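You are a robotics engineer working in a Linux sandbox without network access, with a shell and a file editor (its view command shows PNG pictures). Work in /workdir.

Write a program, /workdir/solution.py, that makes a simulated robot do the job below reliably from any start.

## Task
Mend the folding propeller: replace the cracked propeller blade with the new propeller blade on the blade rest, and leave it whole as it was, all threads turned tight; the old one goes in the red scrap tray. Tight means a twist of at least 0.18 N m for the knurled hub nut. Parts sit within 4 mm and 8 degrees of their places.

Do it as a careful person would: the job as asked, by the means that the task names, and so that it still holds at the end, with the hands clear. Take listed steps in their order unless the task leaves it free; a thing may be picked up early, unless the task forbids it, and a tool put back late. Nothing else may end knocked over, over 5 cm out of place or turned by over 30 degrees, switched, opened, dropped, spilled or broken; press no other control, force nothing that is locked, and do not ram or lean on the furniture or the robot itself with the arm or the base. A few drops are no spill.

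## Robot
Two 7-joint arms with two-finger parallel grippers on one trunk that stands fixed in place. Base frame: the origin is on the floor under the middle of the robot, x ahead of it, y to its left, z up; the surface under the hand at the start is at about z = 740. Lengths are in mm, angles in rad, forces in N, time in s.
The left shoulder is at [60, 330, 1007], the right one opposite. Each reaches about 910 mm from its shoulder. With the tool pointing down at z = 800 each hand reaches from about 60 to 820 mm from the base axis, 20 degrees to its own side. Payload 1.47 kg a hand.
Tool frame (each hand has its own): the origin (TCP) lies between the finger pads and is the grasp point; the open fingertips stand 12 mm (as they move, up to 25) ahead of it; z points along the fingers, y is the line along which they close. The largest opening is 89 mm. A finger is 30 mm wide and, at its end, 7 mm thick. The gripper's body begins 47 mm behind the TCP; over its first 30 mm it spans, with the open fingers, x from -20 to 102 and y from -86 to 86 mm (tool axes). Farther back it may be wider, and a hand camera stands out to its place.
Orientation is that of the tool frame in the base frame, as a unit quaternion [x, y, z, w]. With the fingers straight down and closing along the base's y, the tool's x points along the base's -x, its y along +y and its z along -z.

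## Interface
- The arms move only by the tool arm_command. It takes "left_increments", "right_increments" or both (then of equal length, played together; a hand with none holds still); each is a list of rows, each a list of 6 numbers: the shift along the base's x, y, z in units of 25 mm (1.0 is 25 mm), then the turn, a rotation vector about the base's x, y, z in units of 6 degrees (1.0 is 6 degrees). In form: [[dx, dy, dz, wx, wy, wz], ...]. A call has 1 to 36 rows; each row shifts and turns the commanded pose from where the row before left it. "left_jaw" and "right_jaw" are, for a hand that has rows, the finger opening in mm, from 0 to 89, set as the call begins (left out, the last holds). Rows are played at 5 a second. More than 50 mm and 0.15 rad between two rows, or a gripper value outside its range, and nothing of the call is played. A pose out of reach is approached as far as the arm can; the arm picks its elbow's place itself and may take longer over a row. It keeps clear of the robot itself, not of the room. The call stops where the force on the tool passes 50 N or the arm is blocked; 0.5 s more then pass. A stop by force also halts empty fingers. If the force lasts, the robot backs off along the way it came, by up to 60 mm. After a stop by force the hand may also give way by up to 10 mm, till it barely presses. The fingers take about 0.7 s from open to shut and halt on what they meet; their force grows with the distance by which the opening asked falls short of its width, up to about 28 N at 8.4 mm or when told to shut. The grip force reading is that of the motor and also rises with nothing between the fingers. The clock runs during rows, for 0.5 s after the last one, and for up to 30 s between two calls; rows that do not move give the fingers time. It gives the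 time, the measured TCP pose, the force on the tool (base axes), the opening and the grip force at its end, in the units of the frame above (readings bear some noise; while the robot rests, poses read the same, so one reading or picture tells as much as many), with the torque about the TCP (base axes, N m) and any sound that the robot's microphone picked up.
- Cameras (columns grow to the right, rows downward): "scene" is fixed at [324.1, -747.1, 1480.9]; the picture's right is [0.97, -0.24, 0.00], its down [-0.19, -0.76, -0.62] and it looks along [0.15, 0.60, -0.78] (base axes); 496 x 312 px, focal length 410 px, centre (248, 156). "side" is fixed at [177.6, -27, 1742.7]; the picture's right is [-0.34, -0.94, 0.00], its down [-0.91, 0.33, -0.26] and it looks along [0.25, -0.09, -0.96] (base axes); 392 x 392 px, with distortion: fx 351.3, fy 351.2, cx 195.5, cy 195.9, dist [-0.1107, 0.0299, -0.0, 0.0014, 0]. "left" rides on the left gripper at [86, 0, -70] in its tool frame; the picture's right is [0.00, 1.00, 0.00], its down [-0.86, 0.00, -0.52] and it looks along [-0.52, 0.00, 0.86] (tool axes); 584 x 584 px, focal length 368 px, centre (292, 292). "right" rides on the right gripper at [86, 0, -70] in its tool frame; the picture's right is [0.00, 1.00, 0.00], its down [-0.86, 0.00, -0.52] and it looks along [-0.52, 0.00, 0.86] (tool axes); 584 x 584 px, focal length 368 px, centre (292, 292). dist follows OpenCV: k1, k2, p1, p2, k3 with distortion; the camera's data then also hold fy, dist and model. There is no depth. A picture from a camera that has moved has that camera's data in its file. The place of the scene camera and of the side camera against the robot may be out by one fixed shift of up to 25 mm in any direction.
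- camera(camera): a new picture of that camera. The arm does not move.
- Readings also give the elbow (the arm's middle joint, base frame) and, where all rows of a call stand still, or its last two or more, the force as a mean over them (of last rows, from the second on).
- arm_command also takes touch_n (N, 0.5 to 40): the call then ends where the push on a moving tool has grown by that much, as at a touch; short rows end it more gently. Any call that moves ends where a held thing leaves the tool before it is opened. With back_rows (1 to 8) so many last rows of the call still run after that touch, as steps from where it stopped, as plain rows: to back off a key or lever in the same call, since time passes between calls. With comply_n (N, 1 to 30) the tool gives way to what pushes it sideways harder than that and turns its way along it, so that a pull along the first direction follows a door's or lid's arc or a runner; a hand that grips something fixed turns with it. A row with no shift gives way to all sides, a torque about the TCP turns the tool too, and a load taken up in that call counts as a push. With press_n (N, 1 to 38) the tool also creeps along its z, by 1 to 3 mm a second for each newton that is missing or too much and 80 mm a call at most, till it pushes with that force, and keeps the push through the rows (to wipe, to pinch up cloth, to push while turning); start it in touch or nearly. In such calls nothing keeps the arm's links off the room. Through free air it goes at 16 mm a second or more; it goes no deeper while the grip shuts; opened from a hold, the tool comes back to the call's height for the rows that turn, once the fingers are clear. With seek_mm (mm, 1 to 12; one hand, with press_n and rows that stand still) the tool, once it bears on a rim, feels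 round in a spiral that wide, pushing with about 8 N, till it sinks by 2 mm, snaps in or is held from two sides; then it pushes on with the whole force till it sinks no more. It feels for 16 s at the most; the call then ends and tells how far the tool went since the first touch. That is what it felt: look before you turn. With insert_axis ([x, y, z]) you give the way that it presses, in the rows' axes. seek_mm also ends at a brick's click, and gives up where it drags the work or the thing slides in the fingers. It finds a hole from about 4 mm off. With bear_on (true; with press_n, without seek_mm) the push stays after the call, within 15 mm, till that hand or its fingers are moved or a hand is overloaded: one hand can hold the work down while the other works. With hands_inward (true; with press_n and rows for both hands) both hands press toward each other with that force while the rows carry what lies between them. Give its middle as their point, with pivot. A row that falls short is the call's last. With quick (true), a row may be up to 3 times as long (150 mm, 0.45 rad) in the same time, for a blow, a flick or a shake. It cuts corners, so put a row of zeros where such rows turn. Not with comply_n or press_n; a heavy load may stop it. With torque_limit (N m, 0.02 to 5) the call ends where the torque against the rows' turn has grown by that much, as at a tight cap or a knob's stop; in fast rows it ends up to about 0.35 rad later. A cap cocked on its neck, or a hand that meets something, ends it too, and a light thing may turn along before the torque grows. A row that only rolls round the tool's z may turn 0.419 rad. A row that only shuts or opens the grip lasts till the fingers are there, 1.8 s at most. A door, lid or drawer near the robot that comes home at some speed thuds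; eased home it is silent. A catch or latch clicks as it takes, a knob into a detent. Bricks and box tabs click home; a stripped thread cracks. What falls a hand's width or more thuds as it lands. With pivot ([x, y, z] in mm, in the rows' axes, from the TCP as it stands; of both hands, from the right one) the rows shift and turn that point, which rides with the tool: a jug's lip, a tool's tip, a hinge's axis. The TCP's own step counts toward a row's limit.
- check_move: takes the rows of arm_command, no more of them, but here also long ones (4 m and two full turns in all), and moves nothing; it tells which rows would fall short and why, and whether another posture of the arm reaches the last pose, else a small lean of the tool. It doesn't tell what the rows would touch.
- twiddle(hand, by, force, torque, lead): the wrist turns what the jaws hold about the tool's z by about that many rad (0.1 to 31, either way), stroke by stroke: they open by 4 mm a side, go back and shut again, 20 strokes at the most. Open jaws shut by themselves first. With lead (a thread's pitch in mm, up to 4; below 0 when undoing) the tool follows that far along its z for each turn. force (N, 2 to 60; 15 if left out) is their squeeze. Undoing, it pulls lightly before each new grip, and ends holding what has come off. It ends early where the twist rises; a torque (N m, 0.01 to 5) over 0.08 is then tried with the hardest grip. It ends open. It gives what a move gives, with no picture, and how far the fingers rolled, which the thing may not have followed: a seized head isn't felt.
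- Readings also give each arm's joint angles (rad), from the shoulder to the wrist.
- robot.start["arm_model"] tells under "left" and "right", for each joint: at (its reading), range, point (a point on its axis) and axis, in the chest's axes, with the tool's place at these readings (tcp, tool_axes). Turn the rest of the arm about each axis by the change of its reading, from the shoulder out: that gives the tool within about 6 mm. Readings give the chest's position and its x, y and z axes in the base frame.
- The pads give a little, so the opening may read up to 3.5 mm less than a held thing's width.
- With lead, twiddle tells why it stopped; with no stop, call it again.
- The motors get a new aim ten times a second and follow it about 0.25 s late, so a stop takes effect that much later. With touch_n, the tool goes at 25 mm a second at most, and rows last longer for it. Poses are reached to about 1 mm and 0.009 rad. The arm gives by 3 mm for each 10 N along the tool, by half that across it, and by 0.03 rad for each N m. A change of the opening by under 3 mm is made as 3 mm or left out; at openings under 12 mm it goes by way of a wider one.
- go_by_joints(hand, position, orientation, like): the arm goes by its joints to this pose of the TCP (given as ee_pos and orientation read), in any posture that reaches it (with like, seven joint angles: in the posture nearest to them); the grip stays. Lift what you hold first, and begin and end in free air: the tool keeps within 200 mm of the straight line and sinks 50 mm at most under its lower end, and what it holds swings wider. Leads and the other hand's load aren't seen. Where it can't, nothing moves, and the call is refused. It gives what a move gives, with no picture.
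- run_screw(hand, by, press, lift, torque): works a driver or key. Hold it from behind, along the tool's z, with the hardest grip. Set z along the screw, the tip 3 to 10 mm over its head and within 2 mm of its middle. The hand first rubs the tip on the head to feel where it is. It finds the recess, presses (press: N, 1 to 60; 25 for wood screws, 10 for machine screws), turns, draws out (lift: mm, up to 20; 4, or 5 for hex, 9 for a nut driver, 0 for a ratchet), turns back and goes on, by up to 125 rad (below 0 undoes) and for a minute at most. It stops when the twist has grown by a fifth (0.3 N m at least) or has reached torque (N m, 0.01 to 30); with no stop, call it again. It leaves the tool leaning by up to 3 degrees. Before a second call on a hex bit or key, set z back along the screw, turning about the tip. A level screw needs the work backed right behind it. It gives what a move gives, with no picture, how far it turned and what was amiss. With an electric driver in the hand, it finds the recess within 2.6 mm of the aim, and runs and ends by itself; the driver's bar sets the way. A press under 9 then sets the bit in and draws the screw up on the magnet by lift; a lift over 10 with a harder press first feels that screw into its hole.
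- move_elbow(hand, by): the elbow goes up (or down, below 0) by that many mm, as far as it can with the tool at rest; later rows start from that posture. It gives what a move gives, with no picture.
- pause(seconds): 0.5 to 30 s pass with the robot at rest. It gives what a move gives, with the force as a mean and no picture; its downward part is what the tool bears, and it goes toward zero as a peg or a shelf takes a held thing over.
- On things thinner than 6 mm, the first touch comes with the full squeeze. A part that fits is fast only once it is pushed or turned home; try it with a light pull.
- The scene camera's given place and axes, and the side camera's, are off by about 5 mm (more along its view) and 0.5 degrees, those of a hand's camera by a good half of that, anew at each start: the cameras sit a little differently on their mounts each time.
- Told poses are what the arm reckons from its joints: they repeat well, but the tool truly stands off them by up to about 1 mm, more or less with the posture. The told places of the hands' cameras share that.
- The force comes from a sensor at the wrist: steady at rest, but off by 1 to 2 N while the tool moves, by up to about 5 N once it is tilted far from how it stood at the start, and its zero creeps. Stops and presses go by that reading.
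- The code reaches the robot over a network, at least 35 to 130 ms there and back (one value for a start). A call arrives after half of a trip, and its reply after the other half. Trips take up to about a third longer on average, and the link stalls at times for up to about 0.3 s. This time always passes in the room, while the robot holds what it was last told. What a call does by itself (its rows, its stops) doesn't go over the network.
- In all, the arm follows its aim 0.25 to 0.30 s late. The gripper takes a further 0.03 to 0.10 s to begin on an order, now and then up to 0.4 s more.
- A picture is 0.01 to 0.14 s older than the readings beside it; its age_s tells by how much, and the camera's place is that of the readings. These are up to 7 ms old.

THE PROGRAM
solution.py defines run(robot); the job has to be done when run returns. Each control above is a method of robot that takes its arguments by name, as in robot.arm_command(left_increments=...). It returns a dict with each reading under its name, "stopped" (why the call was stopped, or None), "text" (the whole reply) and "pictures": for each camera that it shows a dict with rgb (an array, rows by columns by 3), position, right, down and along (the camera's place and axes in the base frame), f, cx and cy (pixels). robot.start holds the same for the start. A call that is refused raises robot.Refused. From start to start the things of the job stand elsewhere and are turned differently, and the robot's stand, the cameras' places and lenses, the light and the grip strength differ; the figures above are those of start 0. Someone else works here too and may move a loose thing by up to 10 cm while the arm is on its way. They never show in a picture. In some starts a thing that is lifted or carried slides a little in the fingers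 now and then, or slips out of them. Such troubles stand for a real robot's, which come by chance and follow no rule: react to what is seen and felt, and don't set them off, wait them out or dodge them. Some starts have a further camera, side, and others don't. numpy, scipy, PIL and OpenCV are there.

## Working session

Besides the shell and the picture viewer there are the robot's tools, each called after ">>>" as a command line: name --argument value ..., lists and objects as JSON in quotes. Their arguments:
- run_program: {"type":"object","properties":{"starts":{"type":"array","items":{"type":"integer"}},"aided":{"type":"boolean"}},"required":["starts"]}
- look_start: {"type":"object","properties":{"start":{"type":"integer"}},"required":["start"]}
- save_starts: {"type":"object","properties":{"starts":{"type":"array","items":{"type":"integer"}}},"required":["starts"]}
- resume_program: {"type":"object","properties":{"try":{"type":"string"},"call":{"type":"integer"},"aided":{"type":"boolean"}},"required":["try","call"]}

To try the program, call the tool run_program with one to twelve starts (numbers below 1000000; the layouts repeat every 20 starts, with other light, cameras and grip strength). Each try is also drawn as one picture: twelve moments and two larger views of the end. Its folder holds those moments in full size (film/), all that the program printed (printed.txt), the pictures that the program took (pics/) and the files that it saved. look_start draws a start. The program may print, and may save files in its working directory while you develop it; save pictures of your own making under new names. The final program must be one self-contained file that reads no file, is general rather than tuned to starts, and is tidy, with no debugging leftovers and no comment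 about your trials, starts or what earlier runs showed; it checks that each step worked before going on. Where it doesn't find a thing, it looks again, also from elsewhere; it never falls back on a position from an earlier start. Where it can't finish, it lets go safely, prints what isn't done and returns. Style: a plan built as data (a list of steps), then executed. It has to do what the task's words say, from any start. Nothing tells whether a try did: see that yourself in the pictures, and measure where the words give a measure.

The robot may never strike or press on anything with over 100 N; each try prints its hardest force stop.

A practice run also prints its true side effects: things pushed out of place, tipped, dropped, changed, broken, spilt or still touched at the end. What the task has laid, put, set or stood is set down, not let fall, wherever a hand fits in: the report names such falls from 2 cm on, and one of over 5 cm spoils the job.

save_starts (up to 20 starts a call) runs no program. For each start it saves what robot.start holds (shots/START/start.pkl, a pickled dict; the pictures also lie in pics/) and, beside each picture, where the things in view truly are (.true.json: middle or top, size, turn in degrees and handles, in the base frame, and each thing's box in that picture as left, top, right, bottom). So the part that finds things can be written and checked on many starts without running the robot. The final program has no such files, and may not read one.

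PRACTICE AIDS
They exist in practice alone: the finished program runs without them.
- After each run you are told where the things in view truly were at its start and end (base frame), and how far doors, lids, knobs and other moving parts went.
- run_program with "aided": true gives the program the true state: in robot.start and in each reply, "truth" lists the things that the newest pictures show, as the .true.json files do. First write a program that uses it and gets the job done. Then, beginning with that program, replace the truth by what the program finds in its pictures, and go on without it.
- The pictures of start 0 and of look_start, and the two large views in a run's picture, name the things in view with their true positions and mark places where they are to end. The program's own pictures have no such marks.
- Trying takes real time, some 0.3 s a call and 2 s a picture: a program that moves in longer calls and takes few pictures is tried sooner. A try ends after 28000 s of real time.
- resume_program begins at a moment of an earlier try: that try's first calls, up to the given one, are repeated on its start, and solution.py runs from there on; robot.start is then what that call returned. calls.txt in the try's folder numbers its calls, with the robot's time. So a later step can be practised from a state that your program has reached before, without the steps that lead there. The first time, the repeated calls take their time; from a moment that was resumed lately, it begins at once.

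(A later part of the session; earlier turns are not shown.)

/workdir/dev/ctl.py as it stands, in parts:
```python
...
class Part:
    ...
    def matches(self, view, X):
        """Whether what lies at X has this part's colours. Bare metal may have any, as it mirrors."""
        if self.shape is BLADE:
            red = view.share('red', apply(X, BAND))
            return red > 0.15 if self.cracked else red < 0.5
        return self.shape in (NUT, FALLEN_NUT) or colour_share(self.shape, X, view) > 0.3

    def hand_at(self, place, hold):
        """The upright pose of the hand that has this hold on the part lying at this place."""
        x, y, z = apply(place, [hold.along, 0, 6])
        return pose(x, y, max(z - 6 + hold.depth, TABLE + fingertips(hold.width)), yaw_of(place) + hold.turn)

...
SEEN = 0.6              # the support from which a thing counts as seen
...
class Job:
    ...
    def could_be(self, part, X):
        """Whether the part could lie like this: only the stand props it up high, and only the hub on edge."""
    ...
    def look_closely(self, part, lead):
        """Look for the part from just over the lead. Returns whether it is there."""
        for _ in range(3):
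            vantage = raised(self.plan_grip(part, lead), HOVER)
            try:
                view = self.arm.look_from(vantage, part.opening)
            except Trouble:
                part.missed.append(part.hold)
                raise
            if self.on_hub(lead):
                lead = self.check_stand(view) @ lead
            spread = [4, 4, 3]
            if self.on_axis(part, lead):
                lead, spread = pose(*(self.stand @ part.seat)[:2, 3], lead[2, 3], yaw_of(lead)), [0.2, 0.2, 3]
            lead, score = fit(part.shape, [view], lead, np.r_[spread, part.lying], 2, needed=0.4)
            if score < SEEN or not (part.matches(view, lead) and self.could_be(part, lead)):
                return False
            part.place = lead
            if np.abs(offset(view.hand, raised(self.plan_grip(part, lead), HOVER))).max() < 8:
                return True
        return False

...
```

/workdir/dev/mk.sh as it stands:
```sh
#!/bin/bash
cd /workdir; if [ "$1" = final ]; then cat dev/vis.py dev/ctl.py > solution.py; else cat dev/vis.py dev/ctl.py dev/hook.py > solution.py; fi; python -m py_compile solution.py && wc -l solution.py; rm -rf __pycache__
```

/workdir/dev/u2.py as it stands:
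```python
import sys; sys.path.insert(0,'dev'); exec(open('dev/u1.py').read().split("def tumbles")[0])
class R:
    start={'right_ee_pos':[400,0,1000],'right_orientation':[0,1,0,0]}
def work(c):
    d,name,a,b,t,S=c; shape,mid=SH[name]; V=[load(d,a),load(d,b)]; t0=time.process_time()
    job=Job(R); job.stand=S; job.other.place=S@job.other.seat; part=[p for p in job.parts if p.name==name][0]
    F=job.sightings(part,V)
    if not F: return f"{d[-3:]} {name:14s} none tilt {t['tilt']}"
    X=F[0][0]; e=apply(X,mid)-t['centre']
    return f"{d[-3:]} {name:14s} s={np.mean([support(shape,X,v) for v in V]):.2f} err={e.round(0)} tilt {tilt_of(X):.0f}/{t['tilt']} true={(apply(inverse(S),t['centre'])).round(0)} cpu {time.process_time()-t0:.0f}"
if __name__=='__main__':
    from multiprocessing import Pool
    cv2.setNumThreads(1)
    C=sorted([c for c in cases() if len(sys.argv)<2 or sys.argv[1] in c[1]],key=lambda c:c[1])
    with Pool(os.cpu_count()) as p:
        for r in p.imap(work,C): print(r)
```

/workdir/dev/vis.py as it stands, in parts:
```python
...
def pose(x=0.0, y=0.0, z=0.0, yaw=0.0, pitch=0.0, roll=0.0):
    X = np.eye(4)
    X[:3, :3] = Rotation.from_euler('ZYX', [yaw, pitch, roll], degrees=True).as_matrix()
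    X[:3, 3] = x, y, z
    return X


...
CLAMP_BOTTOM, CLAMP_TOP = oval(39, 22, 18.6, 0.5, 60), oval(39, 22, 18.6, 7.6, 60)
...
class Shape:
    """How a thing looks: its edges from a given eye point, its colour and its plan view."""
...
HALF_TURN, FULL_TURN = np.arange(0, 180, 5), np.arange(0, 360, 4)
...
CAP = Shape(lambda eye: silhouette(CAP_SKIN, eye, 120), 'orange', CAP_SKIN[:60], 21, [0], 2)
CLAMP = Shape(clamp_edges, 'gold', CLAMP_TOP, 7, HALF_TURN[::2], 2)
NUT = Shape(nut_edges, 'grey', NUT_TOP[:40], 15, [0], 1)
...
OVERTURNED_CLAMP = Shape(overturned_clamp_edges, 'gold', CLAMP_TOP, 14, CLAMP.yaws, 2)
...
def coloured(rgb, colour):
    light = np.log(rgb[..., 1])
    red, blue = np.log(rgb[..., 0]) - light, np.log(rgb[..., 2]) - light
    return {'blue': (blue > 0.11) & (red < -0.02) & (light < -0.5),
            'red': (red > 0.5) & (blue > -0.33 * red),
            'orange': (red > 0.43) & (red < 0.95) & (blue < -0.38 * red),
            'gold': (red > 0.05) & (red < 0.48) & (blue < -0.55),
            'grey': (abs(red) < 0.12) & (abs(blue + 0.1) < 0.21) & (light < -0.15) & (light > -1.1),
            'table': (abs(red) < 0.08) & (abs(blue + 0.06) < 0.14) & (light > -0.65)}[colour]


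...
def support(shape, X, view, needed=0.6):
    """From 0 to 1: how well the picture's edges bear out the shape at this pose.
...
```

```bash
cd /workdir; python - <<'E'
import re
p='dev/vis.py'; s=open(p).read()
s=s.replace("""            'gold': (red > 0.05) & (red < 0.48) & (blue < -0.55),
""","""            'gold': (red > 0.05) & (red < 0.48) & (blue < -0.55) | glare,
""")
s=s.replace("""    red, blue = np.log(rgb[..., 0]) - light, np.log(rgb[..., 2]) - light
    return {""","""    red, blue = np.log(rgb[..., 0]) - light, np.log(rgb[..., 2]) - light
    glare = (light > 0.1) | (light > -0.05) & (blue < -0.15)
    return {""")
s=s.replace("CLAMP = Shape(clamp_edges, 'gold', CLAMP_TOP, 7, HALF_TURN[::2], 2)","CLAMP = Shape(clamp_edges, 'gold', CLAMP_TOP, 7.8, HALF_TURN[::2], 2)")
open(p,'w').write(s)
p='dev/ctl.py'; s=open(p).read()
s=s.replace("""    def hand_at(self, place, hold):
""","""    def is_same_way_up(self, view, X):
        \"\"\"Whether a clamp seen at X lies the way up that this form does: its plate fits either way.\"\"\"
        ways, plate = (CLAMP, OVERTURNED_CLAMP), X @ pose(z=self.shape.level)
        if self.shape not in ways:
            return True
        upright, overturned = (support(way, plate @ pose(z=-way.level), view, 0.4) for way in ways)
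        return (upright > overturned - 0.1) == (self.shape is CLAMP)

    def hand_at(self, place, hold):
""")
s=s.replace("""            if score < SEEN or not (part.matches(view, lead) and self.could_be(part, lead)):
                return False
""","""            if not (score > SEEN and part.matches(view, lead) and part.is_same_way_up(view, lead)
                    and self.could_be(part, lead)):
                return False
""")
open(p,'w').write(s)
E
cat dev/drophook.py; python dev/u2.py 2>&1 | tail -30 | cut -c1-160; dev/mk.sh && cat dev/drophook.py >> solution.py
```

```text
# ---- development: let go of things on purpose, to exercise the recovery
_D = dict(part=None, left=None, rng=None, done={})
_play = Arm.play
def _p(self, rows, side='right', **o):
    if _D['rng'] is None: _D['rng'] = np.random.default_rng(int(self.robot.start['pictures']['right']['rgb'].sum()) % 100000)
    if self.held is not _D['part']:
        _D['part'], _D['left'] = self.held, None
        if self.held:
            n = _D['done'].get(self.held.name, 0); rng = _D['rng']
            if rng.random() < _CHANCE.get(self.held.name, 0) and n < 1:
                _D['left'] = rng.uniform(25, 130) if rng.random() < 0.7 else rng.uniform(130, 400)
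    if _D['left'] is not None:
        d = np.cumsum(25 * np.linalg.norm(np.array(rows)[:, :3], axis=1))
        if d[-1] < _D['left']: _D['left'] -= d[-1]
        else:
            k = int(np.argmax(d >= _D['left'])); _D['left'] = None; name = self.held.name
            _D['done'][name] = 1
            if k:
                st = _play(self, rows[:k], side, **o)
                if st: return st
            _log('DROP', name, _e6(self.hand)); _b.print('DROP', name, _e6(self.hand)[:3])
            _play(self, rows[k:k + 2] + [STILL], side, right_jaw=self.opening + 7)
            _play(self, [STILL] * 3, side, right_jaw=0)
            return 'x'
    return _play(self, rows, side, **o)
Arm.play = _p
_CHANCE = {'spinner cap': 0.3, 'hub nut': 0.3, 'blade clamp': 0.3, 'cracked blade': 0.8, 'new blade': 0.4}
102 cracked blade  s=0.86 err=[-1. -0. -0.] tilt 19/20 true=[102.   9.  13.] cpu 5
105 cracked blade  s=0.89 err=[-1.  0.  0.] tilt 16/163 true=[111.  19.  12.] cpu 5
106 cracked blade  s=0.66 err=[2. 1. 3.] tilt 4/6 true=[  77. -100.    4.] cpu 5
107 cracked blade  s=0.67 err=[-0.  0.  0.] tilt 90/90 true=[103.   1.  37.] cpu 7
109 cracked blade  s=0.88 err=[-0. -1. -0.] tilt 16/17 true=[78.  9. 16.] cpu 5
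100 hub nut        s=0.64 err=[-1.  1.  1.] tilt 2/0 true=[ -1. 134.   7.] cpu 2
101 hub nut        s=0.82 err=[-1. -0. -2.] tilt 1/0 true=[11. 45. 47.] cpu 3
102 hub nut        s=0.83 err=[-1. -1. -0.] tilt 2/180 true=[-106.   97.    7.] cpu 2
103 hub nut        s=0.93 err=[-0. -1.  0.] tilt 1/0 true=[-1.  0. 97.] cpu 2
104 hub nut        s=0.82 err=[ 0.  1. -0.] tilt 3/0 true=[-116.   63.    7.] cpu 2
105 hub nut        s=0.92 err=[-1. -0.  1.] tilt 1/0 true=[-0.  1. 97.] cpu 2
106 hub nut        s=0.74 err=[ 2. -1.  2.] tilt 7/0 true=[ -6. -47.  21.] cpu 2
107 hub nut        s=0.70 err=[-1.  0.  0.] tilt 13/0 true=[-50.  23.  21.] cpu 2
108 hub nut        none tilt 90
109 hub nut        s=0.82 err=[-0. -1.  1.] tilt 0/0 true=[-33.  -7.  85.] cpu 3
100 new blade      s=0.85 err=[-1.  0. -1.] tilt 22/21 true=[101. -49.  13.] cpu 6
101 new blade      s=0.69 err=[-1. -0. -3.] tilt 90/90 true=[102.  -3.  38.] cpu 8
102 new blade      s=0.82 err=[-1. -0.  0.] tilt 5/6 true=[99. 82.  4.] cpu 7
104 new blade      s=0.80 err=[ 0. -0. -1.] tilt 10/9 true=[101. -26.  16.] cpu 7
105 new blade      s=0.91 err=[-1.  0. -1.] tilt 4/175 true=[112.  73.   4.] cpu 5
106 new blade      s=0.80 err=[1. 1. 0.] tilt 90/90 true=[105.  -8.  37.] cpu 8
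107 new blade      s=0.77 err=[-1. -1. -0.] tilt 16/16 true=[105.  25.  13.] cpu 8
108 new blade      s=0.87 err=[-0.  1. -0.] tilt 5/175 true=[114.  66.   4.] cpu 5
109 new blade      s=0.79 err=[ 0. -1.  0.] tilt 12/11 true=[124. -13.  13.] cpu 8
100 spinner cap    s=0.91 err=[-1.  1. -0.] tilt 0/0 true=[  1.   1. 103.] cpu 2
102 spinner cap    s=0.87 err=[-1. -0. -1.] tilt 0/0 true=[ -0.   0. 103.] cpu 2
104 spinner cap    s=0.87 err=[ 1.  0. -1.] tilt 1/0 true=[  1.  -1. 103.] cpu 2
105 spinner cap    s=0.92 err=[-1.  0. -1.] tilt 0/0 true=[ -0.   1. 103.] cpu 2
106 spinner cap    s=0.89 err=[ 0.  0. -1.] tilt 1/0 true=[  1.  -1. 103.] cpu 2
108 spinner cap    s=0.91 err=[-0.  1. -0.] tilt 0/0 true=[  1.  -1. 103.] cpu 2
1444 solution.py
```

>>> run_program --starts '[202,204,208,209,210,211,212,213]' --aided true

```text
start 202: the program ran to its end; ended at 604 s after 171 calls; force stops 0; side effects: none; picture: runs/038_start202/film.png
truly, at the start (base frame, mm): motor stand middle [343.0, -52.0, 795.0], turned -106.0 degrees; propeller blade middle [330.0, -268.0, 753.0], turned -99.0 degrees; propeller blade middle [372.0, 51.0, 804.0], turned 74.0 degrees; blade clamp middle [343.0, -52.0, 817.0], turned -106.0 degrees; spinner cap middle [343.0, -52.0, 842.0], turned -106.0 degrees; cracked propeller blade middle [314.0, -154.0, 804.0], turned -106.0 degrees; red scrap tray top [347.0, 217.0, 744.0], turned -80.0 degrees; red scrap tray middle [347.0, 217.0, 755.0], turned -80.0 degrees; blade rest middle [328.0, -274.0, 751.0], turned -99.0 degrees; leaflet middle [761.0, -41.0, 873.0], turned -95.0 degrees
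truly, at the end (base frame, mm): motor stand middle [343.0, -52.0, 795.0], turned -106.0 degrees; propeller blade middle [330.0, -268.0, 753.0], turned -99.0 degrees; propeller blade middle [372.0, 50.0, 804.0], turned 74.0 degrees; blade clamp middle [343.0, -52.0, 817.0], turned -106.0 degrees; knurled hub nut middle [660.0, 124.0, 752.0], turned -15.0 degrees; spinner cap middle [506.0, -72.0, 763.0], turned -135.0 degrees; cracked propeller blade middle [322.0, -156.0, 804.0], turned -101.0 degrees; red scrap tray top [347.0, 217.0, 744.0], turned -80.0 degrees; leaflet middle [761.0, -41.0, 873.0], turned -95.0 degrees; red scrap tray middle [347.0, 217.0, 755.0], turned -80.0 degrees; chequered cloth middle [788.0, 319.0, 768.0], its own corners [[675.0, 377.0, 747.0], [690.0, 299.0, 743.0], [851.0, 196.0, 749.0], [941.0, 313.0, 756.0]], 20% lying open
DROP hub nut [375.4 -50.1 914.8]
While trying to undo the hub nut: the hub nut slipped out of the fingers.
While trying to undo the hub nut: the hand fell short.
While trying to undo the hub nut: the hand fell short.
While trying to undo the hub nut: the hand fell short.
While trying to undo the hub nut: the hand fell short.
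While trying to undo the hub nut: the hand fell short.
While trying to undo the hub nut: the hand fell short.
While trying to undo the hub nut: the hand fell short.
Not done: undo the hub nut; lift off the blade clamp; make room over the scrap tray; put the cracked blade in the scrap tray; put the new blade on its pin; set the new blade straight; set the other blade straight; put the blade clamp back; put the hub nut back; tighten the hub nut; snap the spinner cap back on.

start 204: the program ran to its end; ended at 1297 s after 515 calls; force stops 0; side effects: none; picture: runs/038_start204/film.png
truly, at the start (base frame, mm): motor stand middle [334.0, -205.0, 795.0], turned -100.0 degrees; propeller blade middle [291.0, -423.0, 753.0], turned -61.0 degrees; propeller blade middle [353.0, -100.0, 804.0], turned 80.0 degrees; blade clamp middle [334.0, -205.0, 817.0], turned -100.0 degrees; spinner cap middle [334.0, -205.0, 842.0], turned -100.0 degrees; cracked propeller blade middle [315.0, -310.0, 804.0], turned -100.0 degrees; red scrap tray top [286.0, 44.0, 744.0], turned -97.0 degrees; blade rest middle [293.0, -428.0, 751.0], turned -61.0 degrees; red scrap tray middle [286.0, 44.0, 755.0], turned -97.0 degrees; leaflet middle [700.0, -228.0, 873.0], turned -110.0 degrees
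truly, at the end (base frame, mm): motor stand middle [334.0, -206.0, 795.0], turned -100.0 degrees; propeller blade middle [315.0, -310.0, 804.0], turned -100.0 degrees; propeller blade middle [351.0, -101.0, 804.0], turned 81.0 degrees; blade clamp middle [334.0, -205.0, 817.0], turned -101.0 degrees; spinner cap middle [334.0, -206.0, 842.0], turned -116.0 degrees; cracked propeller blade middle [291.0, 31.0, 748.0], turned -92.0 degrees; red scrap tray top [286.0, 44.0, 744.0], turned -97.0 degrees; blade rest middle [293.0, -428.0, 751.0], turned -61.0 degrees; red scrap tray middle [286.0, 44.0, 755.0], turned -97.0 degrees; leaflet middle [700.0, -228.0, 873.0], turned -110.0 degrees
DROP spinner cap [ 483.6 -120.1  905.3]
While trying to pull off the spinner cap: the spinner cap slipped out of the fingers.
DROP blade clamp [ 347.7 -174.4  915.6]
While trying to lift off the blade clamp: the blade clamp slipped out of the fingers.
While trying to lift off the blade clamp: the blade clamp is not to be made out in the fingers.
While trying to snap the spinner cap back on: the spinner cap does not go on.
While trying to snap the spinner cap back on: the spinner cap does not go on.
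The propeller is mended, and the cracked blade is in the scrap tray.

start 208: the program ran to its end; ended at 1043 s after 336 calls; force stops 0; side effects: none; picture: runs/038_start208/film.png
truly, at the start (base frame, mm): motor stand middle [431.0, -351.0, 795.0], turned -44.0 degrees; propeller blade middle [288.0, -494.0, 753.0], turned -90.0 degrees; propeller blade middle [354.0, -277.0, 804.0], turned 136.0 degrees; blade clamp middle [431.0, -351.0, 817.0], turned -44.0 degrees; spinner cap middle [431.0, -351.0, 842.0], turned -44.0 degrees; cracked propeller blade middle [508.0, -425.0, 804.0], turned -44.0 degrees; red scrap tray top [298.0, 36.0, 744.0], turned -84.0 degrees; red scrap tray middle [298.0, 36.0, 755.0], turned -84.0 degrees; blade rest middle [287.0, -500.0, 751.0], turned -90.0 degrees; chequered cloth middle [738.0, 119.0, 768.0], its own corners [[625.0, 177.0, 747.0], [640.0, 99.0, 743.0], [801.0, -5.0, 749.0], [891.0, 113.0, 756.0]], 20% lying open; leaflet middle [746.0, -313.0, 873.0], turned -96.0 degrees
truly, at the end (base frame, mm): motor stand middle [431.0, -351.0, 795.0], turned -44.0 degrees; propeller blade middle [508.0, -424.0, 804.0], turned -44.0 degrees; propeller blade middle [354.0, -278.0, 804.0], turned 136.0 degrees; blade clamp middle [431.0, -351.0, 817.0], turned -44.0 degrees; spinner cap middle [431.0, -351.0, 842.0], turned -71.0 degrees; cracked propeller blade middle [299.0, 25.0, 748.0], turned -84.0 degrees; red scrap tray top [298.0, 37.0, 744.0], turned -84.0 degrees; blade rest middle [288.0, -500.0, 751.0], turned -90.0 degrees; leaflet middle [757.0, -311.0, 873.0], turned -94.0 degrees
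DROP spinner cap [ 530.9 -252.1  914.8]
While trying to pull off the spinner cap: the spinner cap slipped out of the fingers.
While trying to pull off the spinner cap: the fingers met something over the spinner cap.
While trying to pull off the spinner cap: the fingers met something over the spinner cap.
DROP hub nut [ 555.8 -227.5  871.3]
While trying to undo the hub nut: the hub nut slipped out of the fingers.
DROP cracked blade [ 453.2 -368.9  889.9]
While trying to put the cracked blade in the scrap tray: the cracked blade slipped out of the fingers.
DROP blade clamp [ 430.2 -528.1  913.7]
While trying to put the blade clamp back: the blade clamp slipped out of the fingers.
The propeller is mended, and the cracked blade is in the scrap tray.

start 209: the program ran to its end; ended at 1060 s after 349 calls; force stops 0; side effects: none; picture: runs/038_start209/film.png
truly, at the start (base frame, mm): motor stand middle [484.0, -220.0, 795.0], turned -91.0 degrees; propeller blade middle [346.0, -145.0, 749.0], turned 116.0 degrees; propeller blade middle [486.0, -114.0, 804.0], turned 89.0 degrees; blade clamp middle [484.0, -220.0, 817.0], turned -91.0 degrees; spinner cap middle [484.0, -220.0, 842.0], turned -91.0 degrees; cracked propeller blade middle [482.0, -327.0, 804.0], turned -91.0 degrees; red scrap tray top [321.0, 256.0, 744.0], turned -79.0 degrees; blade rest middle [333.0, -271.0, 751.0], turned -95.0 degrees; red scrap tray middle [321.0, 256.0, 755.0], turned -79.0 degrees; leaflet middle [717.0, -40.0, 873.0], turned -91.0 degrees
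truly, at the end (base frame, mm): motor stand middle [483.0, -220.0, 795.0], turned -91.0 degrees; propeller blade middle [483.0, -327.0, 804.0], turned -90.0 degrees; propeller blade middle [486.0, -114.0, 804.0], turned 89.0 degrees; blade clamp middle [484.0, -220.0, 817.0], turned -91.0 degrees; spinner cap middle [483.0, -220.0, 842.0], turned -91.0 degrees; cracked propeller blade middle [321.0, 257.0, 748.0], turned 101.0 degrees; red scrap tray top [321.0, 256.0, 744.0], turned -79.0 degrees; blade rest middle [333.0, -271.0, 751.0], turned -95.0 degrees; leaflet middle [717.0, -40.0, 873.0], turned -91.0 degrees
DROP cracked blade [ 482.2 -245.4  915.9]
While trying to put the cracked blade in the scrap tray: the cracked blade slipped out of the fingers.
While trying to put the cracked blade in the scrap tray: the cracked blade is not to be made out in the fingers.
While trying to put the cracked blade in the scrap tray: the cracked blade slipped out of the fingers.
DROP new blade [ 378.6 -214.1  871.8]
While trying to put the new blade on its pin: the new blade slipped out of the fingers.
DROP hub nut [507.8  48.1 870.2]
While trying to put the hub nut back: the hub nut slipped out of the fingers.
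The propeller is mended, and the cracked blade is in the scrap tray.

start 210: the program ran to its end; ended at 884 s after 273 calls; force stops 0; side effects: none; picture: runs/038_start210/film.png
truly, at the start (base frame, mm): motor stand middle [463.0, -144.0, 795.0], turned -105.0 degrees; propeller blade middle [286.0, -312.0, 753.0], turned -118.0 degrees; propeller blade middle [490.0, -41.0, 804.0], turned 75.0 degrees; blade clamp middle [463.0, -144.0, 817.0], turned -105.0 degrees; spinner cap middle [463.0, -144.0, 842.0], turned -105.0 degrees; cracked propeller blade middle [436.0, -247.0, 804.0], turned -105.0 degrees; red scrap tray top [289.0, 285.0, 744.0], turned -99.0 degrees; red scrap tray middle [289.0, 285.0, 755.0], turned -99.0 degrees; blade rest middle [283.0, -316.0, 751.0], turned -119.0 degrees; leaflet middle [739.0, -127.0, 873.0], turned -105.0 degrees; chequered cloth middle [738.0, 319.0, 768.0], its own corners [[625.0, 377.0, 747.0], [640.0, 299.0, 743.0], [801.0, 196.0, 749.0], [891.0, 313.0, 756.0]], 20% lying open
truly, at the end (base frame, mm): motor stand middle [463.0, -144.0, 795.0], turned -105.0 degrees; propeller blade middle [435.0, -246.0, 804.0], turned -106.0 degrees; propeller blade middle [489.0, -41.0, 804.0], turned 76.0 degrees; blade clamp middle [463.0, -144.0, 817.0], turned -105.0 degrees; spinner cap middle [463.0, -144.0, 842.0], turned -112.0 degrees; cracked propeller blade middle [286.0, 296.0, 748.0], turned 85.0 degrees; red scrap tray top [289.0, 285.0, 744.0], turned -99.0 degrees; leaflet middle [739.0, -127.0, 873.0], turned -105.0 degrees; blade rest middle [283.0, -316.0, 751.0], turned -119.0 degrees
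DROP cracked blade [ 456.6 -168.8  889.3]
While trying to put the cracked blade in the scrap tray: the cracked blade slipped out of the fingers.
DROP new blade [ 324.8 -241.2  800.4]
While trying to put the new blade on its pin: the new blade slipped out of the fingers.
The propeller is mended, and the cracked blade is in the scrap tray.

start 211: the program ran to its end; ended at 1084 s after 351 calls; force stops 0; side effects: none; picture: runs/038_start211/film.png
truly, at the start (base frame, mm): motor stand middle [450.0, -56.0, 795.0], turned -38.0 degrees; propeller blade middle [311.0, -319.0, 753.0], turned -94.0 degrees; propeller blade middle [366.0, 9.0, 804.0], turned 142.0 degrees; blade clamp middle [450.0, -56.0, 817.0], turned -38.0 degrees; spinner cap middle [450.0, -56.0, 842.0], turned -38.0 degrees; cracked propeller blade middle [534.0, -121.0, 804.0], turned -38.0 degrees; red scrap tray top [338.0, 233.0, 744.0], turned -101.0 degrees; red scrap tray middle [338.0, 233.0, 755.0], turned -101.0 degrees; blade rest middle [311.0, -324.0, 751.0], turned -95.0 degrees; leaflet middle [808.0, -79.0, 873.0], turned -93.0 degrees
truly, at the end (base frame, mm): motor stand middle [450.0, -56.0, 795.0], turned -38.0 degrees; propeller blade middle [534.0, -120.0, 804.0], turned -37.0 degrees; propeller blade middle [366.0, 9.0, 804.0], turned 142.0 degrees; blade clamp middle [450.0, -56.0, 817.0], turned -38.0 degrees; spinner cap middle [450.0, -56.0, 842.0], turned 44.0 degrees; cracked propeller blade middle [333.0, 224.0, 748.0], turned 83.0 degrees; red scrap tray top [338.0, 233.0, 744.0], turned -101.0 degrees; leaflet middle [808.0, -79.0, 873.0], turned -93.0 degrees; red scrap tray middle [338.0, 233.0, 755.0], turned -101.0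 degrees; blade rest middle [320.0, -355.0, 751.0], turned -91.0 degrees
DROP cracked blade [430.4 -72.5 915. ]
While trying to put the cracked blade in the scrap tray: the cracked blade slipped out of the fingers.
DROP new blade [ 319.3 -240.1  828.6]
While trying to put the new blade on its pin: the new blade slipped out of the fingers.
While trying to put the new blade on its pin: the fingers met something over the new blade.
While trying to put the new blade on its pin: the fingers did not close on the new blade.
DROP blade clamp [532.6 155.5 860.7]
While trying to put the blade clamp back: the blade clamp slipped out of the fingers.
DROP hub nut [628.8  24.2 854.5]
While trying to put the hub nut back: the hub nut slipped out of the fingers.
The propeller is mended, and the cracked blade is in the scrap tray.

start 212: the program ran to its end; ended at 1197 s after 419 calls; force stops 0; side effects: none; picture: runs/038_start212/film.png
truly, at the start (base frame, mm): motor stand middle [510.0, -262.0, 795.0], turned -81.0 degrees; propeller blade middle [371.0, -368.0, 753.0], turned -97.0 degrees; propeller blade middle [494.0, -157.0, 804.0], turned 99.0 degrees; blade clamp middle [510.0, -262.0, 817.0], turned -81.0 degrees; spinner cap middle [510.0, -262.0, 842.0], turned -81.0 degrees; cracked propeller blade middle [525.0, -367.0, 804.0], turned -81.0 degrees; red scrap tray top [332.0, 150.0, 744.0], turned -101.0 degrees; leaflet middle [752.0, -235.0, 873.0], turned -90.0 degrees; blade rest middle [370.0, -373.0, 751.0], turned -98.0 degrees; red scrap tray middle [332.0, 150.0, 755.0], turned -101.0 degrees; chequered cloth middle [788.0, 219.0, 768.0], its own corners [[675.0, 277.0, 747.0], [690.0, 199.0, 743.0], [851.0, 96.0, 749.0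], [941.0, 213.0, 756.0]], 20% lying open
truly, at the end (base frame, mm): motor stand middle [509.0, -262.0, 795.0], turned -81.0 degrees; propeller blade middle [527.0, -367.0, 804.0], turned -80.0 degrees; propeller blade middle [495.0, -157.0, 804.0], turned 98.0 degrees; blade clamp middle [510.0, -262.0, 817.0], turned -82.0 degrees; spinner cap middle [509.0, -262.0, 842.0], turned -163.0 degrees; cracked propeller blade middle [331.0, 149.0, 748.0], turned -101.0 degrees; red scrap tray top [332.0, 150.0, 744.0], turned -101.0 degrees; leaflet middle [752.0, -235.0, 873.0], turned -90.0 degrees; blade rest middle [370.0, -374.0, 751.0], turned -98.0 degrees
DROP cracked blade [ 515.3 -289.7  915.4]
While trying to put the cracked blade in the scrap tray: the cracked blade slipped out of the fingers.
DROP new blade [ 480.4 -288.3  915.6]
While trying to put the new blade on its pin: the new blade slipped out of the fingers.
DROP blade clamp [522.5  46.5 887.2]
While trying to put the blade clamp back: the blade clamp slipped out of the fingers.
DROP spinner cap [ 414.  -192.4  915.4]
While trying to snap the spinner cap back on: the spinner cap slipped out of the fingers.
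The propeller is mended, and the cracked blade is in the scrap tray.

start 213: the program ran to its end; ended at 664 s after 217 calls; force stops 0; side effects: fp cracked was dropped, not set down; picture: runs/038_start213/film.png
truly, at the start (base frame, mm): motor stand middle [425.0, -21.0, 795.0], turned -92.0 degrees; propeller blade middle [244.0, -334.0, 750.0], turned -121.0 degrees; propeller blade middle [428.0, 86.0, 804.0], turned 88.0 degrees; blade clamp middle [425.0, -21.0, 817.0], turned -92.0 degrees; spinner cap middle [425.0, -21.0, 842.0], turned -92.0 degrees; cracked propeller blade middle [422.0, -127.0, 804.0], turned -92.0 degrees; red scrap tray top [284.0, 134.0, 744.0], turned -87.0 degrees; red scrap tray middle [284.0, 134.0, 755.0], turned -87.0 degrees; leaflet middle [739.0, -193.0, 873.0], turned -85.0 degrees; chequered cloth middle [738.0, 169.0, 768.0], its own corners [[625.0, 227.0, 747.0], [640.0, 149.0, 743.0], [801.0, 46.0, 749.0], [891.0, 163.0, 756.0]], 20% lying open; top plate middle [532.0, 495.0, 764.0], turned -90.0 degrees; blade rest middle [268.0, -425.0, 751.0], turned -95.0 degrees
truly, at the end (base frame, mm): motor stand middle [425.0, -21.0, 795.0], turned -92.0 degrees; propeller blade middle [244.0, -333.0, 750.0], turned -125.0 degrees; propeller blade middle [425.0, 86.0, 800.0], turned 91.0 degrees; blade clamp middle [424.0, -396.0, 747.0], turned -92.0 degrees; knurled hub nut middle [519.0, -300.0, 747.0], turned 0.0 degrees; spinner cap middle [305.0, -143.0, 763.0], turned -1.0 degrees; cracked propeller blade middle [387.0, 24.0, 756.0], turned -101.0 degrees; red scrap tray top [283.0, 134.0, 744.0], turned -87.0 degrees; red scrap tray middle [283.0, 134.0, 755.0], turned -87.0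 degrees; leaflet middle [739.0, -193.0, 873.0], turned -85.0 degrees; chequered cloth middle [738.0, 169.0, 768.0], its own corners [[625.0, 227.0, 747.0], [640.0, 149.0, 743.0], [801.0, 46.0, 749.0], [891.0, 163.0, 756.0]], 20% lying open
DROP hub nut [439.4 -51.1 914.8]
While trying to undo the hub nut: the hub nut slipped out of the fingers.
DROP cracked blade [345.4  92.  915.2]
While trying to put the cracked blade in the scrap tray: the cracked blade slipped out of the fingers.
While trying to put the cracked blade in the scrap tray: the fingers met something over the cracked blade.
While trying to put the cracked blade in the scrap tray: the fingers met something over the cracked blade.
While trying to put the cracked blade in the scrap tray: the fingers met something over the cracked blade.
While trying to put the cracked blade in the scrap tray: the fingers met something over the cracked blade.
While trying to put the cracked blade in the scrap tray: something is in the way of the hand.
While trying to put the cracked blade in the scrap tray: the fingers met something over the cracked blade.
While trying to put the cracked blade in the scrap tray: something is in the way of the hand.
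Not done: put the cracked blade in the scrap tray; put the new blade on its pin; set the new blade straight; set the other blade straight; put the blade clamp back; put the hub nut back; tighten the hub nut; snap the spinner cap back on.
```

```bash
cd /workdir; cat dev/lg.sh; dev/lg.sh runs/038_start204 '== snap the spinner' 60 200
```

```text
#!/bin/bash
# lg.sh run pattern lines
grep -v 'FIT [A-Z]* <gen\|look<look\|look<take' $1/log.txt | awk -v p="$2" '$0~p{f=1} f' | sed 's/stopped in row [0-9]* (right hand)://; s/; the commanded.*//; s/  */ /g' | cut -c1-${4:-170} | head -${3:-50}
== snap the spinner cap back on
248 move<rise<travel<look_from t=844 [ 333.9 -206. 915.2 -0.1 0.1 -100.3] F=[-0.6, 0.1, -1.2] w=42.5 j3=-0.0 j7=-55 
249 move<travel<look_from<look_closely t=846 [ 496.2 -114.2 914.4 -0.1 0.2 -119.9] F=[-0.8, -0.4, -1.1] w=60.5 j3=0.0 j7=-34 
250 feel<travel<look_from<look_closely t=850 [ 496.5 -113.8 822.1 0. 0.3 -119.9] F=[-0.6, -0.1, -1.0] w=60.5 j3=0.1 j7=-33 
 PIC 54
 FIT CAP look_closely pic54 s=0.86 col=1.00 X=[ 496.2 -113.2 738.5 -1.2 1.5 179.8] d=[-0.1 -0.3 0. -0.7 0.1 0. ]
252 move<travel<reach_for<take t=852 [ 496.5 -113.8 822.3 0. 0.3 -119.9] F=[-0.6, 0.0, -0.9] w=60.5 j3=0.1 j7=-33 
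253 feel<close_in<reach_for<take t=855 [ 496. -113.7 766.6 0. 0.3 -119.9] F=[-0.6, -0.1, -0.9] w=60.5 j3=0.1 j7=-33 
254 set_opening<take<bring t=856 [ 496.8 -113.2 766.9 0.3 -0.2 -119.9] F=[-0.8, -0.3, -1.0] w=43.2 j3=0.0 j7=-32 
255 feel<take<bring t=859 [ 496.4 -113. 791.8 0.3 -0. -119.9] F=[-0.5, 0.0, -1.4] w=43.2 j3=0.1 j7=-32 
256 move<rise<take<bring t=862 [ 496.6 -113.5 915.5 0.3 -0. -119.9] F=[-0.8, -0.1, -1.2] w=43.2 j3=0.1 j7=-33 
 PIC 55
 FIT CAP measure_grip pic55 s=0.83 col=0.93 X=[ 496.1 -112.9 888.4 0.3 0. -119.9] d=[ 0.1 -0.9 1. 0. 0. 0. ]
 GRIP spinner cap [ -0.3 -0.9 -27.1 0. 0. 0. ]
258 move<travel<look_from<put_on t=864 [ 333.5 -206.3 915.2 0.3 -0.2 -100.6] F=[-0.9, 0.1, -1.5] w=42.5 j3=0.0 j7=-55 
259 feel<travel<look_from<put_on t=866 [ 334.2 -205.9 893.1 0.3 -0.2 -100.6] F=[-1.2, -0.1, -1.0] w=42.5 j3=0.0 j7=-55 
 PIC 56
 FIT CAP measure_grip pic56 s=0.77 col=0.97 X=[ 333. -205.3 866.1 -0.2 1.8 -100.6] d=[-0.2 -0.6 0.2 -0.5 2. -0. ]
 GRIP spinner cap [ -0.5 -1.4 -27. -0.5 2. -0. ]
 FIT BASE check_stand pic56 s=0.74 col=0.49 X=[ 332.8 -205.6 740. 0. 0. -100.5] d=[ 0.5 -0.1 0. 0. 0. -0. ]
261 move<travel<put_on<bring t=868 [ 334.6 -204.6 893.2 0.5 -2.1 -100.6] F=[-0.7, -0.3, -1.0] w=42.5 j3=0.0 j7=-54 
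262 feel<put_on<bring t=869 [ 334. -204.9 869.8 0.4 -2. -100.6] F=[-0.3, -0.2, -0.8] w=42.5 j3=0.0 j7=-53 
263 feel<put_on<bring t=873 [ 334.2 -205.5 851.8 0.4 -2. -100.6] F=[-1.2, -0.7, -0.3] w=42.5 j3=0.0 j7=-53 the force on the tool changed by as much as was asked
264 move<rise<travel<look_from t=875 [ 334.3 -205.2 893. 0.5 -2.1 -100.6] F=[-0.8, -0.3, -1.1] w=42.5 j3=0.0 j7=-54 
265 move<travel<look_from<put_on t=876 [ 334.3 -205.3 892.7 0.5 -2.1 -100.6] F=[-0.7, -0.3, -1.1] w=42.5 j3=0.0 j7=-54 
 PIC 57
 FIT CAP measure_grip pic57 s=0.83 col=0.97 X=[ 333.4 -205.6 865.8 -0.1 0.2 -100.6] d=[-0. 0.3 0. -0.1 0.3 0. ]
 GRIP spinner cap [ -0.5 -1.1 -26.9 -0.6 2.3 -0. ]
 FIT BASE check_stand pic57 s=0.73 col=0.49 X=[ 333. -205.7 740. 0. 0. -100.5] d=[ 0.6 0.1 0. 0. 0. -0.1]
267 move<travel<put_on<bring t=877 [ 333.7 -204.4 892.4 0.5 -2.1 -100.6] F=[-0.9, -0.3, -1.2] w=42.5 j3=0.0 j7=-53 
268 feel<put_on<bring t=879 [ 333.8 -204.4 869.8 0.4 -2. -100.6] F=[-0.6, -0.1, -1.0] w=42.5 j3=0.0 j7=-53 
269 feel<put_on<bring t=883 [ 334.2 -204.6 853. 0.4 -2. -100.6] F=[-0.3, -0.2, -0.5] w=42.5 j3=0.0 j7=-53 the force on the tool changed by as much as was asked
270 move<rise<travel<look_from t=885 [ 334. -204.3 893. 0.5 -2.1 -100.6] F=[-0.3, -0.2, -1.3] w=42.5 j3=0.0 j7=-53 
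271 move<travel<look_from<put_on t=886 [ 334.4 -205.1 892.6 0.7 -2.5 -100.6] F=[-0.8, -0.2, -1.2] w=42.5 j3=0.0 j7=-53 
 PIC 58
 FIT CAP measure_grip pic58 s=0.76 col=0.97 X=[ 333.3 -205.6 865.5 0.2 -0.2 -100.5] d=[-0. -0.2 -0.1 0. 0.1 0. ]
 GRIP spinner cap [ -0.5 -1.3 -27.1 -0.6 2.3 -0. ]
 FIT BASE check_stand pic58 s=0.74 col=0.49 X=[ 333. -205.6 740. 0. 0. -100.5] d=[ 0.4 0.1 0. 0. 0. -0.1]
273 move<travel<put_on<bring t=887 [ 333.1 -205.5 892.5 0.7 -2.4 -100.6] F=[-0.9, -0.3, -1.3] w=42.5 j3=0.0 j7=-53 
274 feel<put_on<bring t=889 [ 333.4 -206.3 869.6 0.7 -2.5 -100.6] F=[-0.5, -0.2, -1.3] w=42.5 j3=0.0 j7=-53 
275 feel<put_on<bring t=893 [ 334.1 -205.9 851.9 0.7 -2.4 -100.4] F=[-0.5, -0.6, -0.6] w=42.5 j3=0.1 j7=-52 the force on the tool changed by as much as was asked
276 move<rise<travel<look_from t=894 [ 333.6 -206.3 893. 0.7 -2.5 -100.6] F=[-0.6, -0.3, -1.4] w=42.5 j3=0.0 j7=-53 
277 move<travel<look_from<put_on t=896 [ 334.2 -204.8 892.9 0.7 -2.5 -100.6] F=[-0.9, 0.0, -1.3] w=42.5 j3=0.0 j7=-53 
 PIC 59
 FIT CAP measure_grip pic59 s=0.78 col=0.97 X=[ 333.3 -205.2 865.7 0.2 -0.4 -100.5] d=[-0.1 0.1 -0.1 0.1 -0.2 -0. ]
 GRIP spinner cap [ -0.6 -1.2 -27.2 -0.5 2.2 -0. ]
 FIT BASE check_stand pic59 s=0.74 col=0.48 X=[ 332.9 -205.7 740. 0. 0. -100.5] d=[ 0.5 0. 0. 0. 0. -0.1]
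279 move<travel<put_on<bring t=897 [ 334.4 -205.8 892.8 0.5 -2.1 -100. ] F=[-0.8, -0.1, -1.2] w=42.5 j3=0.0 j7=-54 
280 feel<put_on<bring t=899 [ 334.4 -205.9 870.1 0.4 -2. -100. ] F=[-0.7, -0.4, -0.8] w=42.5 j3=0.0 j7=-54 
281 feel<put_on<bring t=903 [ 334.4 -205.9 851.9 0.5 -2.1 -100. ] F=[-0.9, -0.2, 0.2] w=42.5 j3=0.0 j7=-54 the force on the tool changed by as much as was asked
282 move<rise<travel<look_from t=904 [ 335. -205.7 892.7 0.4 -2. -100. ] F=[-0.3, -0.5, -1.4] w=42.5 j3=0.0 j7=-54 
283 move<travel<look_from<put_on t=905 [ 333.9 -205. 892.6 0.4 -2. -100.6] F=[-0.7, -0.3, -1.0] w=42.5 j3=0.0 j7=-53 
 PIC 60
 FIT CAP measure_grip pic60 s=0.75 col=0.97 X=[ 332.7 -205.3 865.6 -0.1 0.1 -100.6] d=[ 0.2 -0.2 0.2 -0. -0.1 0. ]
 GRIP spinner cap [ -0.4 -1.3 -26.9 -0.5 2.1 -0. ]
 FIT BASE check_stand pic60 s=0.74 col=0.49 X=[ 332.8 -205.6 740. 0. 0. -100.5] d=[ 0.5 -0.1 0. 0. 0. -0. ]
285 move<travel<put_on<bring t=907 [ 335.2 -204.6 892.6 0.4 -2. -100.6] F=[-0.7, -0.1, -1.1] w=42.5 j3=0.0 j7=-53 
286 feel<put_on<bring t=909 [ 335.1 -204.7 869.5 0.4 -2. -100.6] F=[-0.8, -0.2, -1.1] w=42.5 j3=0.0 j7=-53 
287 feel<put_on<bring t=912 [ 335.9 -204. 852.8 0.4 -2. -100.6] F=[-1.0, -0.5, -0.6] w=42.5 j3=0.0 j7=-53 the force on the tool changed by as much as was asked
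288 move<rise<travel<look_from t=914 [ 335.4 -204.3 893.3 0.4 -2. -100.6] F=[-0.6, -0.3, -1.3] w=42.5 j3=0.0 j7=-53 
```

```bash
cd /workdir; dev/lg.sh runs/038_start204 '== snap the spinner' 600 200 | grep -E 'feel<put_on.*changed|PRINT|GRIP|FIT CAP look' | cut -c1-130 | awk 'NR>8' | tail -92 | awk 'NR%1==0' | tail -50; dev/lg.sh runs/038_start204 '== tighten' 24 230
```

```text
359 feel<put_on<bring t=1029 [ 332.3 -205.1 852.9 0.4 -2. -100.4] F=[-1.1, -0.6, 0.0] w=42.5 j3=0.0 j7=-53 the force on the tool c
 GRIP spinner cap [ -0.3 -1.4 -26.9 -0.6 2.1 -0. ]
365 feel<put_on<bring t=1039 [ 333. -205.8 851.8 0.8 -2.1 -100.3] F=[-0.6, 0.0, -0.1] w=42.5 j3=0.0 j7=-53 the force on the tool c
PRINT While trying to snap the spinner cap back on: the spinner cap does not go on.
 FIT CAP look_closely pic74 s=0.87 col=1.00 X=[ 483.5 -120.1 739.5 0. 0.4 -130.5] d=[ 1.1 1.2 -0.5 0. 0.4 -0. ]
 GRIP spinner cap [ 0.2 -0.5 -28. -0.6 1. -0. ]
 GRIP spinner cap [ -1.5 -1.5 -27.4 -0.8 3.1 -0. ]
385 feel<put_on<bring t=1079 [ 334. -205.3 852.2 0.8 -3. -100.6] F=[-1.3, -0.6, 0.2] w=42.5 j3=0.1 j7=-52 the force on the tool ch
 GRIP spinner cap [ -1.2 -1. -27.3 -0.8 2.8 -0. ]
391 feel<put_on<bring t=1089 [ 334. -204.5 853.4 0.8 -2.4 -100.6] F=[-0.9, -0.5, -0.3] w=42.5 j3=0.1 j7=-53 the force on the tool 
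 GRIP spinner cap [ -1.5 -1.4 -27.5 -1.1 3.5 -0. ]
397 feel<put_on<bring t=1099 [ 333.8 -206.1 852.2 1.4 -3.4 -100.3] F=[-0.5, -0.3, -0.5] w=42.5 j3=0.1 j7=-52 the force on the tool
 GRIP spinner cap [ -0.8 -0.9 -27.5 -0.7 2.5 -0. ]
403 feel<put_on<bring t=1108 [ 334.2 -206. 852.3 0.8 -2.6 -100.2] F=[-1.3, -0.6, -0.1] w=42.5 j3=0.1 j7=-53 the force on the tool 
 GRIP spinner cap [ -1.2 -1.4 -27.4 -1.1 3.3 -0. ]
409 feel<put_on<bring t=1118 [ 335.5 -204.7 853.6 1. -3.1 -100.8] F=[-0.6, -0.2, -0.4] w=42.5 j3=0.1 j7=-52 the force on the tool 
 GRIP spinner cap [ -1.1 -1.1 -27.6 -0.9 3. -0. ]
415 feel<put_on<bring t=1128 [ 334.2 -203.6 853.5 1. -3.1 -100.3] F=[-0.4, -0.1, -0.5] w=42.5 j3=0.1 j7=-52 the force on the tool 
 GRIP spinner cap [ -1.5 -1.4 -27.7 -1. 3.5 -0. ]
421 feel<put_on<bring t=1138 [ 333.4 -204.3 853.4 0.8 -3.2 -100.8] F=[-0.8, -0.4, -0.2] w=42.5 j3=0.1 j7=-52 the force on the tool
 GRIP spinner cap [ -1.6 -1.5 -27.6 -0.9 3.3 -0. ]
427 feel<put_on<bring t=1148 [ 333.3 -205.5 852.2 0.8 -3.2 -100.8] F=[-1.2, -0.5, -0.1] w=42.5 j3=0.1 j7=-52 the force on the tool
 GRIP spinner cap [ -1.1 -1.3 -27.5 -0.9 3.4 -0. ]
433 feel<put_on<bring t=1158 [ 333.5 -206.6 852.4 1. -3.4 -100.3] F=[-0.3, -0.2, -0.5] w=42.5 j3=0.1 j7=-52 the force on the tool 
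 GRIP spinner cap [ -1. -1.3 -27.5 -1.1 3.1 -0. ]
439 feel<put_on<bring t=1167 [ 334.4 -206.6 852.2 1.3 -3.3 -100.6] F=[-0.9, -0.3, 0.2] w=42.5 j3=0.1 j7=-52 the force on the tool 
 GRIP spinner cap [ -1.5 -1.4 -27.4 -1.1 3.2 -0. ]
445 feel<put_on<bring t=1177 [ 336.1 -205.7 853.7 1. -3.2 -100.4] F=[-0.6, 0.0, 0.0] w=42.5 j3=0.1 j7=-52 the force on the tool ch
 GRIP spinner cap [ -1.2 -1.4 -27.8 -0.8 3.7 -0. ]
451 feel<put_on<bring t=1187 [ 336.7 -204.4 853.5 0.8 -3.8 -100.3] F=[-0.2, -0.2, -0.2] w=42.5 j3=0.1 j7=-52 the force on the tool
 GRIP spinner cap [ -1.2 -1.1 -27.6 -0.7 2.6 -0. ]
457 feel<put_on<bring t=1197 [ 336.1 -203.3 853.5 0.6 -2.6 -100.2] F=[-0.3, -0.3, -0.3] w=42.5 j3=0.1 j7=-53 the force on the tool
 GRIP spinner cap [ -1.3 -1.5 -27.4 -1.1 3.5 -0. ]
463 feel<put_on<bring t=1207 [ 335. -202.3 853.5 1. -3.2 -100.3] F=[-0.3, -0.7, 0.3] w=42.5 j3=0.1 j7=-52 the force on the tool ch
 GRIP spinner cap [ -1.4 -1.4 -27.7 -1. 3.4 -0. ]
469 feel<put_on<bring t=1216 [ 333.6 -202.6 853.5 0.9 -3.2 -100.3] F=[-0.5, -0.8, 0.2] w=42.5 j3=0.1 j7=-52 the force on the tool 
 GRIP spinner cap [ -1.3 -1.4 -27.7 -0.9 3.2 -0. ]
475 feel<put_on<bring t=1226 [ 332.4 -204.1 853.5 0.8 -3.3 -100.3] F=[0.0, -0.7, -0.5] w=42.5 j3=0.1 j7=-52 the force on the tool 
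 GRIP spinner cap [ -1.1 -1. -27.5 -0.7 2.7 -0. ]
481 feel<put_on<bring t=1236 [ 331.9 -204.8 853.6 0.9 -2.5 -100.8] F=[-0.3, 0.0, -0.6] w=42.5 j3=0.1 j7=-52 the force on the tool 
 GRIP spinner cap [ -1.5 -0.8 -27.1 -0.5 2.9 -0. ]
487 feel<put_on<bring t=1245 [ 332.7 -206.9 852.1 0.5 -2.6 -100.2] F=[0.2, -0.4, -0.2] w=42.5 j3=0.1 j7=-53 the force on the tool 
PRINT While trying to snap the spinner cap back on: the spinner cap does not go on.
 FIT CAP look_closely pic94 s=0.88 col=1.00 X=[ 484. -119.8 737.8 0.8 3. -130.5] d=[ 1.8 0. -2.2 0.8 3. -0. ]
 GRIP spinner cap [ -0.9 -0.9 -25.9 0.1 0.6 0. ]
 GRIP spinner cap [ -1.8 -1.2 -25.6 -0.4 2.6 -0. ]
508 feel<put_on<bring t=1288 [ 333.9 -206.8 845.6 0.5 -2.2 -100.6] F=[-0.7, -0.9, 0.2] w=42.5 j3=0.1 j7=-54 the force on the tool 
509 feel<put_on<bring t=1290 [ 333.7 -206.8 844.1 0.2 -1.7 -100.6] F=[-0.5, -1.6, -0.1] w=42.5 j3=0.1 j7=-55 the force on the tool
 FIT CAP look_closely pic97 s=0.94 col=1.00 X=[ 333. -205.7 819.3 -0.1 -1.6 -100.4] d=[ 0.5 0.1 1.3 -0.1 -1.6 0. ]
PRINT The propeller is mended, and the cracked blade is in the scrap tray.
== tighten the hub nut
231 move<rise<travel<look_from t=674 [ 332.5 -205.4 912.4 -0.2 0.1 -100.2] F=[-0.8, 0.1, -1.1] w=41.9 j3=-0.1 j7=-52 
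232 move<travel<look_from<look_closely t=675 [ 333.5 -205. 912.3 0.1 -0.2 -100.7] F=[-0.9, 0.0, -1.0] w=41.9 j3=-0.1 j7=-51 
 PIC 52
 FIT BASE check_stand pic52 s=0.81 col=0.51 X=[ 332.8 -205.2 740. 0. 0. -100.5] d=[ 0.1 -0.2 0. 0. 0. -0. ]
 FIT NUT look_closely pic52 s=0.89 col=1.00 X=[ 332.8 -205.1 830.4 0. 0.5 -100.4] d=[-0. -0.1 -0.1 0. 0.5 0. ]
234 move<travel<reach_for<tighten t=676 [ 332.4 -205.4 912.4 0.1 -0.2 -100.7] F=[-0.6, -0.1, -1.1] w=41.9 j3=-0.1 j7=-51 
235 feel<close_in<reach_for<tighten t=679 [ 332.5 -204.9 857.1 0. -0.3 -100.7] F=[-1.1, -0.1, -0.8] w=41.9 j3=-0.1 j7=-51 
236 twiddle<spin_nut<tighten t=743 [ 333.8 -205.5 854.8 0.7 0.2 -1.1] F=[-0.9, -0.7, -0.9] w=38.9 j3=0.9 j7=175 fingers rolled: 20.246 | strokes: 7
237 set_opening<let_go<spin_nut<tighten t=744 [ 333.8 -205.5 854.8 0.7 0.2 -1.1] F=[-0.8, -0.3, -1.0] w=41.9 j3=0.9 j7=175 
238 move<spin_nut<tighten t=745 [ 332.8 -206. 854.9 0.1 0. -1.3] F=[-0.8, -0.4, -0.7] w=41.9 j3=1.0 j7=175 
239 twiddle<spin_nut<tighten t=805 [ 333.9 -205.7 852.2 0.6 0.2 -2.1] F=[-0.7, -0.3, -0.8] w=38.9 j3=1.0 j7=175 fingers rolled: 15.708 | strokes: 6
240 set_opening<let_go<spin_nut<tighten t=806 [ 334. -205.7 852.2 0.6 0.2 -2.1] F=[-1.1, 0.0, -0.6] w=41.9 j3=1.0 j7=175 
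241 move<spin_nut<tighten t=807 [ 333.6 -204.6 852.2 0.2 0. -2.1] F=[-1.0, -0.2, -0.9] w=41.9 j3=1.0 j7=175 
242 twiddle<spin_nut<tighten t=832 [ 333.7 -205.6 851.8 0. -0.3 75. ] F=[-0.7, -0.1, -0.8] w=39.2 j3=0.7 j7=110 the twist at the wrist rose to the torque asked for fingers rolled: 2.147 | strokes: 3
243 set_opening<let_go<tighten t=834 [ 333.7 -205.6 851.8 0. -0.3 75. ] F=[-0.5, -0.3, -1.0] w=42.5 j3=0.7 j7=110 
244 move<rise<travel<look_from t=835 [ 333.8 -205.3 914.9 -0.1 -0.3 75. ] F=[-0.9, -0.2, -1.1] w=42.5 j3=0.6 j7=109 
245 move<travel<look_from<look_closely t=841 [ 333.8 -205.7 914.8 -0.1 0.1 -100.2] F=[-0.8, 0.0, -1.1] w=42.5 j3=-0.0 j7=-55 
246 feel<travel<look_from<look_closely t=842 [ 334. -205.7 905.6 -0.1 0.1 -100.3] F=[-0.6, -0.4, -0.7] w=42.5 j3=-0.0 j7=-55 
 PIC 53
 FIT BASE check_stand pic53 s=0.79 col=0.51 X=[ 332.7 -205.9 740. 0. 0. -100.5] d=[ 0.7 -0.2 0. 0. 0. -0.1]
 FIT NUT look_closely pic53 s=0.85 col=1.00 X=[ 332.9 -205.3 824.9 0.4 0.6 -100.4] d=[ 0.1 -0. 0.9 0.4 0.6 0. ]
== done True cpu 0.3
== snap the spinner cap back on
```

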